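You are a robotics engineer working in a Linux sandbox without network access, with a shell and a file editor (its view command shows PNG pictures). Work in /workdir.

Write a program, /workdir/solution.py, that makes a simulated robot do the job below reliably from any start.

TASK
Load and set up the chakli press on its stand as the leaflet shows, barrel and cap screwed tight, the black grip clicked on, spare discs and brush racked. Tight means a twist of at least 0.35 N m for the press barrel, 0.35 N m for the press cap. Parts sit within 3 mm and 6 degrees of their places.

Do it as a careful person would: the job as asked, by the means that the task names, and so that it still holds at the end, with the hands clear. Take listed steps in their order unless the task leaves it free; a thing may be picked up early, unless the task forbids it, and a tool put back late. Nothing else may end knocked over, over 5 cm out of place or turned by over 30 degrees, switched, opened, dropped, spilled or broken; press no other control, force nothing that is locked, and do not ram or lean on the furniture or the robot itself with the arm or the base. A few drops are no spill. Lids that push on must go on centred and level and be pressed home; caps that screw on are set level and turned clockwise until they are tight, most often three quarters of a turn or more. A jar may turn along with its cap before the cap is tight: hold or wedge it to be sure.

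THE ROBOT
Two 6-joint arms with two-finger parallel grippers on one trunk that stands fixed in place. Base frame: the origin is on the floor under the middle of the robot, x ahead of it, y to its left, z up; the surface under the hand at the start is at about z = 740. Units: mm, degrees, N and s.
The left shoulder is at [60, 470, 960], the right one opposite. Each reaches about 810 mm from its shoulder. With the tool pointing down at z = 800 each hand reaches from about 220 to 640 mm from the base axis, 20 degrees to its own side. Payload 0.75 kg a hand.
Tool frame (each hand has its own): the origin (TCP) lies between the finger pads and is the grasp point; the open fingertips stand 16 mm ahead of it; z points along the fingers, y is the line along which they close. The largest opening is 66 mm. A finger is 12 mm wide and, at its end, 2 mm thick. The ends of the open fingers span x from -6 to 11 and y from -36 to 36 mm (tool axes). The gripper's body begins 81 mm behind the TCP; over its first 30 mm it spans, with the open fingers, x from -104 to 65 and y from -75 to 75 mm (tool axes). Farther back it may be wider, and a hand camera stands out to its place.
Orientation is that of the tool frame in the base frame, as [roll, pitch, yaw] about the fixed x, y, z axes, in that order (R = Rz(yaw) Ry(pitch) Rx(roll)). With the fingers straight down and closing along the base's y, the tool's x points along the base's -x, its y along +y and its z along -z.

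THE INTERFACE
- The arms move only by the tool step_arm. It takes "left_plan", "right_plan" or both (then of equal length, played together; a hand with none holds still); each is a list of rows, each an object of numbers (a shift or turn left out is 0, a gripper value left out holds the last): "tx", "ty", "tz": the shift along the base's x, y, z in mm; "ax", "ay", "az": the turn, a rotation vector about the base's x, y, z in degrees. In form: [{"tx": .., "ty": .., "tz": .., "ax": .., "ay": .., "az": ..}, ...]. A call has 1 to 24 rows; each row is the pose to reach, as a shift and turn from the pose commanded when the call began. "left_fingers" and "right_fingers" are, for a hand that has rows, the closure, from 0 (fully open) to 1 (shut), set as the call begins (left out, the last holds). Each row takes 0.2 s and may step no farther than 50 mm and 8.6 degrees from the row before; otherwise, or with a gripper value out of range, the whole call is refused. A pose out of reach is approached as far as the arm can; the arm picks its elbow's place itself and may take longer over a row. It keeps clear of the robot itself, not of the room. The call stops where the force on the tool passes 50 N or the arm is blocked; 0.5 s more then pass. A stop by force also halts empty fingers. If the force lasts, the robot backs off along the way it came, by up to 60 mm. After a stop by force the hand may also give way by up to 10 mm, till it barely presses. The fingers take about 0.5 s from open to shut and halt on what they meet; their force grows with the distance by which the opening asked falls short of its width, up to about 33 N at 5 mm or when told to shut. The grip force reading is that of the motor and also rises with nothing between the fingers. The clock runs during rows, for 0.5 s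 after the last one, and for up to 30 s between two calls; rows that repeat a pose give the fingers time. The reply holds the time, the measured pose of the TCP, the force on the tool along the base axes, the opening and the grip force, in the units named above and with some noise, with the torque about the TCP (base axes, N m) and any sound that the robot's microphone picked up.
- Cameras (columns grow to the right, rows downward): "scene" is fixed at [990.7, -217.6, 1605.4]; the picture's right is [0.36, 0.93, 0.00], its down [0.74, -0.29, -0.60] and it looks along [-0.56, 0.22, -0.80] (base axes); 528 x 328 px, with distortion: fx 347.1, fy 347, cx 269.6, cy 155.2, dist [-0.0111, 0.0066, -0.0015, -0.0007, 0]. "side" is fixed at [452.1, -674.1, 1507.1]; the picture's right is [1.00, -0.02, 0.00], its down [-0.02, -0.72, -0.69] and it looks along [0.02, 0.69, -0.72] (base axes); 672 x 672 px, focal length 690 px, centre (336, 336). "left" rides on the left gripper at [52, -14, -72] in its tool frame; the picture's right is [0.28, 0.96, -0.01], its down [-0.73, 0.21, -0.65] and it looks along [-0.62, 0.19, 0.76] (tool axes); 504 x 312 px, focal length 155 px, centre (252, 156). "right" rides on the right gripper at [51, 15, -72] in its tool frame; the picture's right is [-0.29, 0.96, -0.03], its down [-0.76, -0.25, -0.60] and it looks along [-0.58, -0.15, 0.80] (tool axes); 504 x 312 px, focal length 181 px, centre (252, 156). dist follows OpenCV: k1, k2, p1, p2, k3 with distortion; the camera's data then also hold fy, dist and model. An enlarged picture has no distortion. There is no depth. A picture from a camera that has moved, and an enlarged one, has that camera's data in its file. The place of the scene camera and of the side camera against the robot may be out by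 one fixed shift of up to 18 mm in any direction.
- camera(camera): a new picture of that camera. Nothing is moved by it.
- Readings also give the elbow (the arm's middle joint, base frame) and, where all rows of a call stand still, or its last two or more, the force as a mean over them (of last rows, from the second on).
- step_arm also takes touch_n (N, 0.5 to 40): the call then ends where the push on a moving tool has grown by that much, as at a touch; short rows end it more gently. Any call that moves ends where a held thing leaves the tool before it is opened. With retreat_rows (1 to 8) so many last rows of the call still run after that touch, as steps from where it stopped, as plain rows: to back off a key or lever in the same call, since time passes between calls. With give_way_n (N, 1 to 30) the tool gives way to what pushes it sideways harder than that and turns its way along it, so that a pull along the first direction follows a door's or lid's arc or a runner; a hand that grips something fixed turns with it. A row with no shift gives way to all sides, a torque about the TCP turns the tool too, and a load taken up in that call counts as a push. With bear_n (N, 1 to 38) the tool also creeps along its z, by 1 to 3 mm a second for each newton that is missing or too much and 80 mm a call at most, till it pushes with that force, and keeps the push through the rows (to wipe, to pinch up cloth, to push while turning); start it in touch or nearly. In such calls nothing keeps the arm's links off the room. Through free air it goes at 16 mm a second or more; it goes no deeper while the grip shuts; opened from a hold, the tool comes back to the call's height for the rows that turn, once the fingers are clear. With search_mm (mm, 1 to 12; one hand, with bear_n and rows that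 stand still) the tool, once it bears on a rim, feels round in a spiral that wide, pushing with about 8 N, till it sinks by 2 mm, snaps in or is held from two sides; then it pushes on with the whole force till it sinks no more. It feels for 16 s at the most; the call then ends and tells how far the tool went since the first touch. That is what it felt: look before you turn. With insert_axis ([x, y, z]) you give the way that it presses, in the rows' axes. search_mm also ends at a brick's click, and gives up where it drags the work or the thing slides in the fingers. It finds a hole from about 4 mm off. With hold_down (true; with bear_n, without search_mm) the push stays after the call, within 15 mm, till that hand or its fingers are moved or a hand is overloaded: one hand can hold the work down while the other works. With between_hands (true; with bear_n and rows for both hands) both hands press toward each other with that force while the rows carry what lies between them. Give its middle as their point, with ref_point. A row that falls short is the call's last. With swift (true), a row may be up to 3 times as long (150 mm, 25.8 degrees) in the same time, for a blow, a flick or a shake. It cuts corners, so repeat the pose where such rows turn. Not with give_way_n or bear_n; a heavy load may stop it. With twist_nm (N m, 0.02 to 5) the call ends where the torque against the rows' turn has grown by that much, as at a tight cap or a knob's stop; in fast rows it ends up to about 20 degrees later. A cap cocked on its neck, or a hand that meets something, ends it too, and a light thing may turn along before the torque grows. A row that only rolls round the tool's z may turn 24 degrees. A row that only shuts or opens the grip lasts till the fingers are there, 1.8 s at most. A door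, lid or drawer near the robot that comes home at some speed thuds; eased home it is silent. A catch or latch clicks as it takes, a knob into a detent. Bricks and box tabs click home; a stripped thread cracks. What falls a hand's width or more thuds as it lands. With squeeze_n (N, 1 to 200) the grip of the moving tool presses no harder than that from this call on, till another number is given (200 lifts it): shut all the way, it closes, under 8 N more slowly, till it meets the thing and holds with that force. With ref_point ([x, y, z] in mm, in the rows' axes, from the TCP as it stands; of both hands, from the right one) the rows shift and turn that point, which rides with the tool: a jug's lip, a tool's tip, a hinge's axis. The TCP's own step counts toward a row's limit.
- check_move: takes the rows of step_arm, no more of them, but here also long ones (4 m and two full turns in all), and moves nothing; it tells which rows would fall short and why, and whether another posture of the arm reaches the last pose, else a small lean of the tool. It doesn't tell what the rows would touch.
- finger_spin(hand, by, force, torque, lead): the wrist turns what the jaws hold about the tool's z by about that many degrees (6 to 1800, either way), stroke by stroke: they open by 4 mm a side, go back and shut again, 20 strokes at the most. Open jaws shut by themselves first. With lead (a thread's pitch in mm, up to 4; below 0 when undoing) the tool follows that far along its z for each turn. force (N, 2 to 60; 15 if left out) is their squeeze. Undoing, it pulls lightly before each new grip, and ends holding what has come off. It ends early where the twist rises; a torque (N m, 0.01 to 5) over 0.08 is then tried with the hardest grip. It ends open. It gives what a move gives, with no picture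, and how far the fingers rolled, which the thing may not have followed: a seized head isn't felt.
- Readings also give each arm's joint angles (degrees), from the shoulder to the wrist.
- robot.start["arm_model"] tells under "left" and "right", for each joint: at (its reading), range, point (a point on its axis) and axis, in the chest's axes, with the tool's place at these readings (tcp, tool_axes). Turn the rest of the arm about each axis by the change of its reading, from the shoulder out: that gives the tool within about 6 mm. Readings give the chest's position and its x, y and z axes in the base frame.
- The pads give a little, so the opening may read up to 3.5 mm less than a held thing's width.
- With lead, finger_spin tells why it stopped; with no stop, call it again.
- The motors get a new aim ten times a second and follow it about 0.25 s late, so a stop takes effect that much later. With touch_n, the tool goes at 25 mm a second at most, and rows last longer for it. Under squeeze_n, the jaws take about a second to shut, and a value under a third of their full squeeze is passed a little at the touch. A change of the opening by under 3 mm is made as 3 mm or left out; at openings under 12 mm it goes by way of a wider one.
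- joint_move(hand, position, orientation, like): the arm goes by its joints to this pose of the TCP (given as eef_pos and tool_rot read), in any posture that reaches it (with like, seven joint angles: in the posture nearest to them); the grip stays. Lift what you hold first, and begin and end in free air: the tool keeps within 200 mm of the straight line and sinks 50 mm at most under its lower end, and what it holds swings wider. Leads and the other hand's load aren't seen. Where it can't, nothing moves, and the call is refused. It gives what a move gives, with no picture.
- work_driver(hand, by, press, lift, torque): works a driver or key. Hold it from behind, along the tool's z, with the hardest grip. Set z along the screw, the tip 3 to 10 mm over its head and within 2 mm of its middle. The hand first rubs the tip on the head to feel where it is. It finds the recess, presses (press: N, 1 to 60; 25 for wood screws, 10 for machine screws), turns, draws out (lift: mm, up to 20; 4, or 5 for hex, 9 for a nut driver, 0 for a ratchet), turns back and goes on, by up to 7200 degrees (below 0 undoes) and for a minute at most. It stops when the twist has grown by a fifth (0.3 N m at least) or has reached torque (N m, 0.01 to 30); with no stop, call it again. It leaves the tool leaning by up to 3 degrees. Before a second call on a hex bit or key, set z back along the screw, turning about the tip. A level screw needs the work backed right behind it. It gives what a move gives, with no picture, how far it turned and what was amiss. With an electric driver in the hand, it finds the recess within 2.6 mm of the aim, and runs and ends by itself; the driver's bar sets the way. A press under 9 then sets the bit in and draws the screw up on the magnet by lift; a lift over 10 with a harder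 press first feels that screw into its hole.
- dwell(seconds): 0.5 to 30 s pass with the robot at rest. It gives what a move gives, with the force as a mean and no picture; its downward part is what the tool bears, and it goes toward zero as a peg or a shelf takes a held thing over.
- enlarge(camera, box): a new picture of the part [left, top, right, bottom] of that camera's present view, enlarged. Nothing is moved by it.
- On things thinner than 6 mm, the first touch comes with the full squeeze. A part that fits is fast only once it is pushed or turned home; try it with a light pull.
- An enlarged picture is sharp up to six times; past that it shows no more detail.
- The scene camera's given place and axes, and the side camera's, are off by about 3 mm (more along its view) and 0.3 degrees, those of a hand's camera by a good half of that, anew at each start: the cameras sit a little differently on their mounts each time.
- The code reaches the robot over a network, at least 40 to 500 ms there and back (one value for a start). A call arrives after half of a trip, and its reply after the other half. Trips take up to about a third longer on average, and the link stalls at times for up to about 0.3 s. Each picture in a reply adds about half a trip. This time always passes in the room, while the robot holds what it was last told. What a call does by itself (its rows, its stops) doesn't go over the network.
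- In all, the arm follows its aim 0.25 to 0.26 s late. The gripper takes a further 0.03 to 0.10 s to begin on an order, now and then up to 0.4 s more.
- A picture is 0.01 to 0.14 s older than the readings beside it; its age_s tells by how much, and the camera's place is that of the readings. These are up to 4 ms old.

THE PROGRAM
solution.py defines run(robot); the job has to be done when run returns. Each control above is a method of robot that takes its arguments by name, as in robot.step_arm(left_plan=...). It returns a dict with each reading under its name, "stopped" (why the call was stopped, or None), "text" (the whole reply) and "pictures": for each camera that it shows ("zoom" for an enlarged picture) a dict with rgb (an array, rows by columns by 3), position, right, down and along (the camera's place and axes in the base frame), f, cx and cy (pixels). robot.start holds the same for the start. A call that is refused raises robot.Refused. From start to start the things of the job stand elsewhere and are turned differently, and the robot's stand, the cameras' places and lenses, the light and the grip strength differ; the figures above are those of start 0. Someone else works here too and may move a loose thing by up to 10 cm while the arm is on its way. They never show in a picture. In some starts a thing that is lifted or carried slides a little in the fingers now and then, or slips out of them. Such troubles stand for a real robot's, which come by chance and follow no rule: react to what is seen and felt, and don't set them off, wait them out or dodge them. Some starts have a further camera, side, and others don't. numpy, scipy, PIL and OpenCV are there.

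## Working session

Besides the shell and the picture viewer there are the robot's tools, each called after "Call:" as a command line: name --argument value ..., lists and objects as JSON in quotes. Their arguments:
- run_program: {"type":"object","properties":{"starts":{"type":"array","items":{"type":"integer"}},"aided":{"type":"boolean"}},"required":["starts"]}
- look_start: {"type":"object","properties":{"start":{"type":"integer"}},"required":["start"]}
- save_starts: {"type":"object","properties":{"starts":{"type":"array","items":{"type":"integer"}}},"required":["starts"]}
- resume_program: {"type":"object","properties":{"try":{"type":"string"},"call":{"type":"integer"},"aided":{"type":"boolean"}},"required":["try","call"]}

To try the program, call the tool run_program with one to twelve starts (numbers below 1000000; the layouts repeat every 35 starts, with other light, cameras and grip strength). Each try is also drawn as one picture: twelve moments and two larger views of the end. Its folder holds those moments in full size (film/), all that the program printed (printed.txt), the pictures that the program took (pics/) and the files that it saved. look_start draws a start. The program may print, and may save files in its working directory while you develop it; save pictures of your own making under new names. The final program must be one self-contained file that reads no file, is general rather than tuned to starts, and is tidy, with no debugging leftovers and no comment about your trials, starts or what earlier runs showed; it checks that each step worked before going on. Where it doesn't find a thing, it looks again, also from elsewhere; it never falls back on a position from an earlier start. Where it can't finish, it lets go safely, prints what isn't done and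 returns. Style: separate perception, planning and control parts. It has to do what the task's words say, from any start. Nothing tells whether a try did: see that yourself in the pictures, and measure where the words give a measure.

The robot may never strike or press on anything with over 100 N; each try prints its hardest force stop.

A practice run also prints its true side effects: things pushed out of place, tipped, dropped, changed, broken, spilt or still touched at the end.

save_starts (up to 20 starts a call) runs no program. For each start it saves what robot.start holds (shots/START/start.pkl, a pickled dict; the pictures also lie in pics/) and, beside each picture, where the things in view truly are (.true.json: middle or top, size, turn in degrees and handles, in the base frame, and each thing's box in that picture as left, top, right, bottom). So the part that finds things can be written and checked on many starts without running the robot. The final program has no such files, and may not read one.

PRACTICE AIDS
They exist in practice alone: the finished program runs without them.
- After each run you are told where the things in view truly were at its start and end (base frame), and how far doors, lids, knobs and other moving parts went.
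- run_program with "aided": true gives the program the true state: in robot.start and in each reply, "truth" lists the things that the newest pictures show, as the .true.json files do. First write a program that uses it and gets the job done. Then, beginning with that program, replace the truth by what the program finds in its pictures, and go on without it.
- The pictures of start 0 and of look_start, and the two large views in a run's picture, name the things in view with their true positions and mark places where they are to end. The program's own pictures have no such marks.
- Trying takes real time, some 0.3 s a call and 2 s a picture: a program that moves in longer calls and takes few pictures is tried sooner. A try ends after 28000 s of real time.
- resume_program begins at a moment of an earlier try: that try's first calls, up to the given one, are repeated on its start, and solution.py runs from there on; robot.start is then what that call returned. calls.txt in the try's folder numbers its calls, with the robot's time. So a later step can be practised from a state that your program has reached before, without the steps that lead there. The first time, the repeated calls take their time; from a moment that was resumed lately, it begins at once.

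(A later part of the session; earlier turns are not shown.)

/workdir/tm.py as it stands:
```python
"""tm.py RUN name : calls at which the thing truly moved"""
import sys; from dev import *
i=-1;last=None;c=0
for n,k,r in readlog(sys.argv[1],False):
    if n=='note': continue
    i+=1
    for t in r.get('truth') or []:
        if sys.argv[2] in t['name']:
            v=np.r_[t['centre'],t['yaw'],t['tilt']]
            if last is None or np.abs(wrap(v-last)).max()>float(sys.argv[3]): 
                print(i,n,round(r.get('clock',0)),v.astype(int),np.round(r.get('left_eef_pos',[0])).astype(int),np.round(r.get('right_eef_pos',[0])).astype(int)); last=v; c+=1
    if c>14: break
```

View /workdir/v/a.jpg

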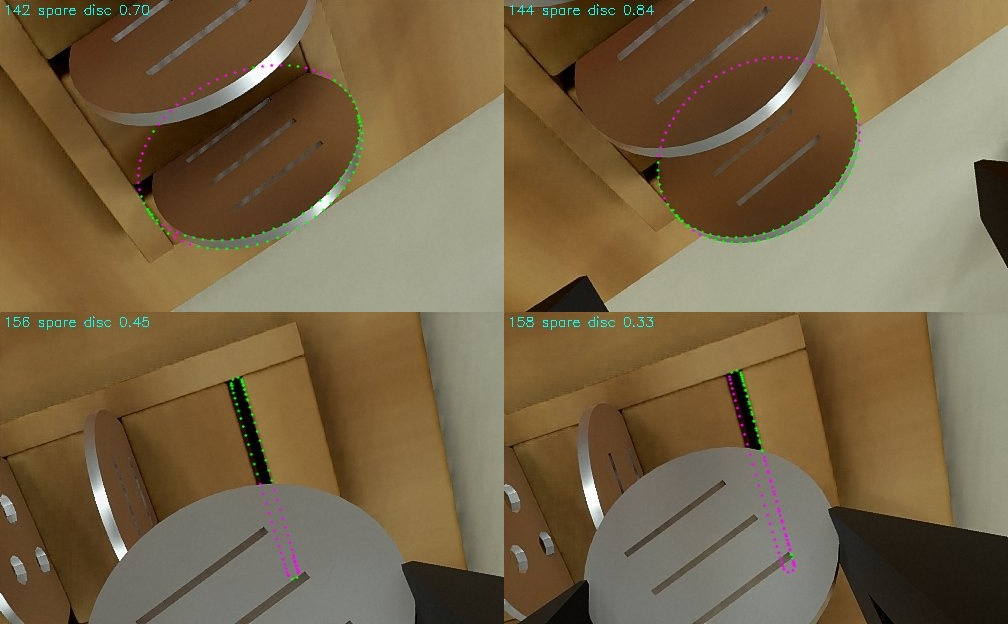

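```bash
cd /workdir && cat src/c_edges.py | sed -n 1,270p
```

```text
# ============================================================================ perception: edges

class View:
    """A picture with its pinhole camera and its edge map."""

    def __init__(self, picture):
        self.rgb = np.ascontiguousarray(picture["rgb"], np.uint8)
        self.f = float(picture["f"])
        self.centre = np.array([picture["cx"], picture["cy"]], float) - 0.5
        self.size = np.array(self.rgb.shape[1::-1])
        self.pose = frame(picture["position"], picture["down"], picture["along"])
        self.blockers = []      # (shape, pose in the camera's frame, margin) of what stands in the way
        self.joints = None      # the readings of the arm that took it
        self.maps = {}

    def project(self, points):
        """Pixels of points given in the camera's frame."""
        return self.centre + self.f * points[..., :2] / np.maximum(points[..., 2:], 1.0)

    def contains(self, pixels, margin=2):
        return ((pixels > margin) & (pixels < self.size - 1 - margin)).all(axis=-1)

    def edges(self):
        return edge_map(self.rgb)

    def blocked(self):
        """The pixels that the hand and what it holds cover."""
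        mask = np.zeros(self.rgb.shape[:2], np.uint8)
        for shape, pose, _ in self.blockers:
            for hull, _ in shape.solids:
                pixels = self.project(carry(pose, hull.corners)).clip(-3e4, 3e4).astype(np.int32)
                cv2.fillConvexPoly(mask, cv2.convexHull(pixels), 1)
        return cv2.dilate(mask, np.ones((13, 13), np.uint8)) > 0

    def clear(self, points, blockers=()):
        """Which points (camera frame) nothing hides."""
        seen = np.ones(len(points), bool)
        for shape, pose, margin in [*self.blockers, *blockers]:
            if seen.any():
                back = inverse(pose)
                seen[seen] = ~shape.hides(carry(back, points[seen]), back[:3, 3], margin)
        return seen


def edge_map(rgb, blur=0.8):
    """Per pixel: the colour gradient squared as a complex number, and the brightness gradient."""
    colour = cv2.GaussianBlur(cv2.cvtColor(rgb.astype(np.float32), cv2.COLOR_RGB2YCrCb), (0, 0), blur)
    gain = 18 / (cv2.GaussianBlur(colour[..., 0], (0, 0), 3) + 45)
    weights = np.float32([1, 1.6, 1.6])
    gx = cv2.Sobel(colour, -1, 1, 0) * weights * gain[..., None]
    gy = cv2.Sobel(colour, -1, 0, 1) * weights * gain[..., None]
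    total = np.ones((1, 3), np.float32)
    return cv2.merge([cv2.transform(gx * gx - gy * gy, total), cv2.transform(2 * gx * gy, total),
                      gx[..., 0], gy[..., 0]])


def edge_belief(power):
    """From 0 for grain to 1 for a plain edge."""
    power = np.maximum(power, 0)
    return power / (power + 9.0)


class Contour:
    """A shape's visible edges in one view, for a pose in the camera's frame."""

    def __init__(self, view, shape, pose, blockers=()):
        self.view = view
        rows = shape.outline(inverse(pose)[:3, 3])
        self.total = len(rows)
        points = carry(pose, rows[:, :3])
        pixels = view.project(points)
        along = view.project(points + 0.1 * rows[:, 3:6] @ pose[:3, :3].T) - pixels
        keep = view.contains(pixels) & (points[:, 2] > 15)
        keep &= np.linalg.norm(along, axis=1) * points[:, 2] > 0.025 * view.f
        keep[keep] = view.clear(points[keep], blockers)
        self.points, self.pixels, self.along = rows[keep, :3], pixels[keep], unit(along[keep])
        self.normals = self.along[:, ::-1] * [1, -1]
        darker = view.project(points[keep] + 0.1 * rows[keep, 6:] @ pose[:3, :3].T) - self.pixels
        self.dark = np.sign((darker * self.normals).sum(axis=1)) * rows[keep, 6:].any(axis=1)
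        self.px_per_mm = view.f / np.median(points[keep, 2]) if keep.any() else 1.0

    def __len__(self):
        return len(self.points)

    def power(self, spots):
        """The edge power across each sample at its own row of pixel spots."""
        e = cv2.remap(self.view.edges, spots.astype(np.float32), None, cv2.INTER_LINEAR)
        nx, ny = self.normals.T[..., None].astype(np.float32)
        power = e[..., 0] * (nx * nx - ny * ny) + e[..., 1] * (2 * nx * ny)
        power = np.maximum(2 * power - np.hypot(e[..., 0], e[..., 1]), 0)
        return power * ((e[..., 2] * nx + e[..., 3] * ny) * self.dark[:, None] <= 0)

    def profile(self, reach):
        steps = np.arange(-reach, reach + 1)
        spots = self.pixels[:, None] + steps[:, None] * self.normals[:, None]
        return np.mean([np.sqrt(self.power(spots + side * self.along[:, None])) for side in (-1.5, 0, 1.5)], axis=0)

    def candidates(self, reach, count=4):
        """The strongest edges across each sample: their offsets in pixels and their beliefs."""
        strength = self.profile(reach + 1)
        before, at, after = strength[:, :-2], strength[:, 1:-1], strength[:, 2:]
        halo = cv2.dilate(strength, np.ones((1, 7), np.uint8))[:, 1:-1] * 0.3
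        peaks = np.where((at > before) & (at >= after) & (at > halo), at, 0)
        best = np.argsort(-peaks, axis=1)[:, :count]
        fine = np.clip(0.5 * (after - before) / np.maximum(2 * at - before - after, 1e-6), -0.5, 0.5)
        return best - reach + np.take_along_axis(fine, best, 1), edge_belief(np.take_along_axis(peaks, best, 1) ** 2)

    def support(self, tolerance=0.3):
        """For each sample, how well the picture bears it out, from 0 to 1."""
        if not len(self):
            return np.zeros(0)
        sigma = max(0.9, tolerance * self.px_per_mm)
        offsets, beliefs = self.candidates(int(2 * sigma + 1), 2)
        return (beliefs * np.exp(-0.5 * (offsets / sigma) ** 2)).max(axis=1)


@dataclass
class Sight:
    """A shape in a view; `place` gives its pose in the camera's frame for the unknowns of a fit."""
    view: View
    shape: Shape
    place: object
    blockers: list = field(default_factory=list)

    def contour(self, unknowns):
        return Contour(self.view, self.shape, self.place(unknowns), self.blockers)


@dataclass
class Fit:
    unknowns: np.ndarray
    covariance: np.ndarray
    scores: np.ndarray      # per sight
    counts: np.ndarray

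    @property
    def score(self):
        return float(self.scores @ self.counts / (self.counts.sum() + 4))


def fit_edges(sights, sigmas, reaches, start=None):
    """Find the unknowns (zero-mean, with these spreads) that lay the shapes' edges on the pictures' edges.

    `reaches` tells, round by round, how many mm to either side of an edge are searched.
    """
    sigmas = np.asarray(sigmas, float)
    x = np.zeros(len(sigmas)) if start is None else np.array(start, float)
    free = np.flatnonzero(sigmas > 0)
    prior = np.diag(sigmas[free] ** -2.0)
    information = prior
    for reach in reaches:
        rows = [row for row in (edge_equations(s, x, free, sigmas, reach) for s in sights) if row]
        if not rows:
            break
        slopes, offsets, beliefs, wide, narrow = (np.concatenate(column) for column in zip(*rows))
        step = np.zeros(len(free))
        for blend in (0, 0.15, 0.3, 0.45, 0.6, 0.75, 0.9, 1, 1):
            sigma = wide ** (1 - blend) * narrow ** blend
            miss = offsets - (slopes @ step)[:, None]
            weights = beliefs * np.exp(-0.5 * (miss / sigma[:, None]) ** 2)
            weights /= (weights.sum(axis=1, keepdims=True) + 0.25) * (2 * sigma[:, None]) ** 2
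            information = prior + slopes.T @ (slopes * weights.sum(axis=1)[:, None])
            step = np.linalg.solve(information, slopes.T @ (weights * offsets).sum(axis=1) - prior @ x[free])
        x[free] += step
    covariance = np.zeros((len(x), len(x)))
    covariance[np.ix_(free, free)] = np.linalg.inv(information)
    supports = [sight.contour(x).support() for sight in sights]
    return Fit(x, covariance, np.array([s.mean() if len(s) else 0.0 for s in supports]),
               np.array([len(s) for s in supports]))


def edge_equations(sight, x, free, sigmas, reach):
    """How each edge sample moves with the unknowns, and where the picture offers edges for it."""
    contour = sight.contour(x)
    if len(contour) < 6:
        return None
    slopes = np.zeros((len(contour), len(free)))
    for column, i in enumerate(free):
        probe = x.copy()
        probe[i] += 0.01 * sigmas[i]
        moved = sight.view.project(carry(sight.place(probe), contour.points)) - contour.pixels
        slopes[:, column] = (moved * contour.normals).sum(axis=1) / (0.01 * sigmas[i])
    pixels = int(np.clip(reach * contour.px_per_mm, 3, 60))
    offsets, beliefs = contour.candidates(pixels)
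    narrow = max(0.6, 0.15 * contour.px_per_mm, pixels / 12)
    return slopes, offsets, beliefs, np.full(len(contour), max(pixels / 2, narrow)), np.full(len(contour), narrow)


ORIENTATIONS = 12


def orientation_bin(normals):
    return np.round(np.arctan2(normals[..., 1], normals[..., 0]) * ORIENTATIONS / np.pi).astype(int) % ORIENTATIONS


def orientation_maps(view, cell):
    """For each edge direction, the belief in such an edge near each cell of pixels; -1 where nothing is seen."""
    if cell not in view.maps:
        real, imaginary = (cv2.GaussianBlur(view.edges[..., i], (0, 0), 0.8) for i in (0, 1))
        size = np.hypot(real, imaginary) + 1e-6
        belief = edge_belief(size) * np.minimum(1, 2 * size / cv2.dilate(size, np.ones((5, 5), np.uint8)))
        real, imaginary = real / size, imaginary / size
        thin = np.s_[cell // 2::cell, cell // 2::cell]
        maps = []
        for a in np.arange(ORIENTATIONS, dtype=np.float32) * np.float32(2 * np.pi / ORIENTATIONS):
            match = belief * np.maximum(3 * (real * np.cos(a) + imaginary * np.sin(a)) - 2, 0)
            maps.append(cv2.GaussianBlur(cv2.dilate(match, np.ones((cell + 1,) * 2, np.uint8))[thin], (0, 0), 0.6))
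        maps = np.where(view.blocked()[thin], np.float32(-1), maps)
        view.maps[cell] = np.pad(maps, ((0, 0), (1, 1), (1, 1)), constant_values=-1)
    return view.maps[cell]


def slide(view, shape, pose, shifts, step):
    """Slide a shape by each shift: which share of its edges the picture bears out, and which share it shows."""
    middle = shifts.mean(axis=0)
    seen_as = inverse(view.pose) @ shift(middle) @ pose
    rows = shape.outline(inverse(seen_as)[:3, 3])
    points = carry(seen_as, rows[:, :3])
    along = view.project(points + 0.1 * rows[:, 3:6] @ seen_as[:3, :3].T) - view.project(points)
    cell = int(np.clip(round(step * view.f / max(seen_as[2, 3], 30)), 2, 16))
    maps = orientation_maps(view, cell)
    moves = ((shifts - middle) @ view.pose[:3, :3]).astype(np.float32)
    x, y, z = points.T.astype(np.float32)[:, :, None] + moves.T[:, None]
    zoom = np.float32(view.f / cell) / np.maximum(z, 1)
    index = orientation_bin(along[:, ::-1] * [1, -1])[:, None].astype(np.int32)
    for coordinate, centre, size in ((y, view.centre[1], maps.shape[1]), (x, view.centre[0], maps.shape[2])):
        at = coordinate * zoom + np.float32((centre + 0.5) / cell + 1)
        index = index * size + at.clip(0, size - 1).astype(np.int32)
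    beliefs = maps.take(index)
    return np.maximum(beliefs, 0).mean(axis=0), (beliefs >= 0).mean(axis=0)


def likely_shifts(view, shape, pose, reach, count, plane=None):
    """The shifts across the view (or in a plane), up to `reach` mm, at which a shape best matches the picture."""
    steps = np.linspace(-reach, reach, 29)
    shifts = np.stack(np.meshgrid(steps, steps), axis=-1) @ (view.pose[:3, :2] if plane is None else plane).T
    borne, shown = slide(view, shape.thinned(200), pose, shifts.reshape(-1, 3), reach / 14)
    return [shifts[row, column] for _, row, column in summits((borne / (shown + 0.1)).reshape(29, 29), 2, count)]


def vote(views, shape, pose, shifts, step, tile=120):
    """For a grid of shifts, `step` mm apart, how well the views together bear a shape out."""
    borne, shown = np.zeros((2, *shifts.shape[:2]))
    middle = carry(pose, shape.corners.mean(axis=0))
    size = np.ptp(shape.corners, axis=0).max() / 3
    rows, columns = np.indices(shifts.shape[:2]) // int(tile / step)
    tiles = rows * 100 + columns
    for view in views:
        centres = carry(inverse(view.pose), shifts + middle)
        near = view.contains(view.project(centres), -size * view.f / np.maximum(centres[..., 2:], 50))
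        near &= centres[..., 2] > 50
        for number in np.unique(tiles[near]):
            chosen = near & (tiles == number)
            more_borne, more_shown = slide(view, shape, pose, shifts[chosen], step)
            borne[chosen] += more_borne
            shown[chosen] += more_shown
    return borne / (shown + 0.4)


def summits(scores, apart, count):
    """The highest local maxima of a map, as (score, row, column)."""
    scores = np.ascontiguousarray(scores, np.float32)
    rows, columns = np.nonzero(scores >= cv2.dilate(scores, np.ones((2 * apart + 1,) * 2, np.uint8)))
    order = np.argsort(-scores[rows, columns])[:count]
    return [(float(scores[rows[i], columns[i]]), rows[i], columns[i]) for i in order]
```

```bash
cd /workdir && ./lg 030_start4 | grep -A40 "STEP barrel" | cut -c1-170; python tm.py 030_start4 barrel 4; echo; ./lg 030_start15 | grep -A40 "STEP barrel" | cut -c1-170; echo; ./lg 030_start23 | grep -A40 "STEP dough" | cut -c1-170
```

```text
376 STEP barrel 5.49 left [0. 0. 34.] [-0.8 0. -0.5] False [25. 35. 99. -46. 45. 146.]
380 see barrel 0.7 682 [-0.07 -0.4 -0.3] [-1.8 0.2 -0.3]
382 see barrel 0.72 677 [0.1 0.0 -0.0] [-1.6 0.2 0.0]
382 see barrel 0.71 1362 [0.0 0.0 -0.0] [-1.6 0.2 0.0]
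383 settle [-0.73 0.0 -0.6 0.0 0.0 -0.0]
385 closed barrel gap 45.0 of 45.48 [-0.5 -0.0 0.0 -0. 0.0 0.0]
386 STOPPED step_arm stopped in row 10 (left hand): the held thing left the tool; the commanded pose is now the measured one
386 MISHAP the left arm was stopped: stopped in row 10 (left hand): the held thing left the tool; the commanded pose is now the measured one
390 resync False [0.73 0.5 -2.4 0.2 0.1 0.0]
468 END mem 206
0 start 0 [523 358 786  83  84] [ 350   36 1017] [ 442 -338 1025]
386 step_arm 695 [ 568  272  787 -164   86] [444 214 844] [ 345 -576  999]

373 STEP barrel 4.52 left [0. 0. 34.] [0.7 0. -0.6] False [30. 56. 64. -41. 74. -31.]
378 see barrel 0.74 592 [4.9 -0.2 0.4] [-0.9 -0.0 0.7]
380 see barrel 0.7 562 [0.15 -0.3 -0.2] [-0.1 -0.0 0.2]
380 see barrel 0.72 1142 [0.0 -0.1 -0.0] [-0.6 -0.0 0.0]
381 settle [0.54 0.2 0.0 0.2 0.1 -0.1]
384 closed barrel gap 48.0 of 49.3 [0.46 0.2 0.1 -0.0 0.0 -0.0]
387 held barrel 0.78 540 48.0 [-0.3 0.1 0.2] [0.0 0.3 -0.0]
387 lookout [0.88 68.8 -38.8]
388 resync True [-9.47 0.5 -29.7 2.3 1.4 -0.5]
390 see stand 0.4 [88] [11.37 -18.4 1.2 5.5]
392 see stand 0.42 [184] [-8.6 34.5 0.0 -5.5]
394 see stand 0.42 [113] [-8.0 38.4 -1.1 -3.8]
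396 see stand 0.22 [270] [-11.3 15.2 0.4 -5.7]
399 down 2 [0.57 1.0 -0.5 0.1 0.3 0.3]
404 END mem 205

521 STEP dough 1.54 left [0. 0. 48.] [0.5 0. -0.8] False [34. 28. 106. -42. 46. 104.]
526 see dough 0.78 407 [0.5 -0.2 0.3] [0.0 -0.2 0.0]
528 see dough 0.78 382 [0.0 0.1 -0.3] [0.0 -0.1 0.0]
528 see dough 0.79 790 [0.0 0.0 -0.2] [0.0 -0.1 0.0]
529 settle [1.38 0.5 0.0 0.2 -0.0 -0.0]
532 closed dough gap 31.7 of 36.73 [-0.9 -0.8 -0.0 0.0 -0.2 -0.1]
534 held dough 0.63 325 31.7 [-0.5 0.2 1.2] [-0.7 0.0 -1.4]
534 lookout [0. 0. 0.]
535 see stand 0.71 [117] [-0.3 0.7 1.7 -0.1]
536 see barrel 0.65 552 [0.6 -0.5 0.] [0. 0. -0.0]
537 settle [0.72 0.1 0.8 -0.0 -0.1 0.0]
538 rim 0 [-1.25 -0.6 -3.3] [-0.0 -0.0 -0.1]
539 settle [0.46 1.3 -0.3 0.2 0.1 0.0]
541 settle [0.91 -0.0 0.3 0.0 0.0 -0.0]
543 settle [-0.24 -0.1 0.3 0.1 0.0 0.0]
550 see stand 0.77 [245] [0.0 -0.4 -1.0 0.2]
553 see dough 0.36 57 [-2.4 0.5 -0.0] [0.3 -1.2 -0.]
632 END mem 261
```

```bash
cd /workdir && ls && wc -l src/*.py
```

```text
build.py
dev.py
devhead.py
devtail.py
e.py
ed.py
exp
lg
lint.py
mont.py
mp.py
mv.py
ovs
ph
pics
pp
rs
runs
shots
solution.py
src
start0
tc.py
th.py
tl.py
tm.py
tr.py
tru.py
tw.py
tx.py
ty.py
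tz.py
v
   242 src/a_head.py
   195 src/b_models.py
   268 src/c_edges.py
   101 src/d_kinematics.py
   126 src/e_calibration.py
   269 src/f_scene.py
   355 src/g_planning.py
   215 src/h_control.py
   185 src/i_looking.py
   313 src/j_skills.py
   238 src/z_job.py
  2507 total
```

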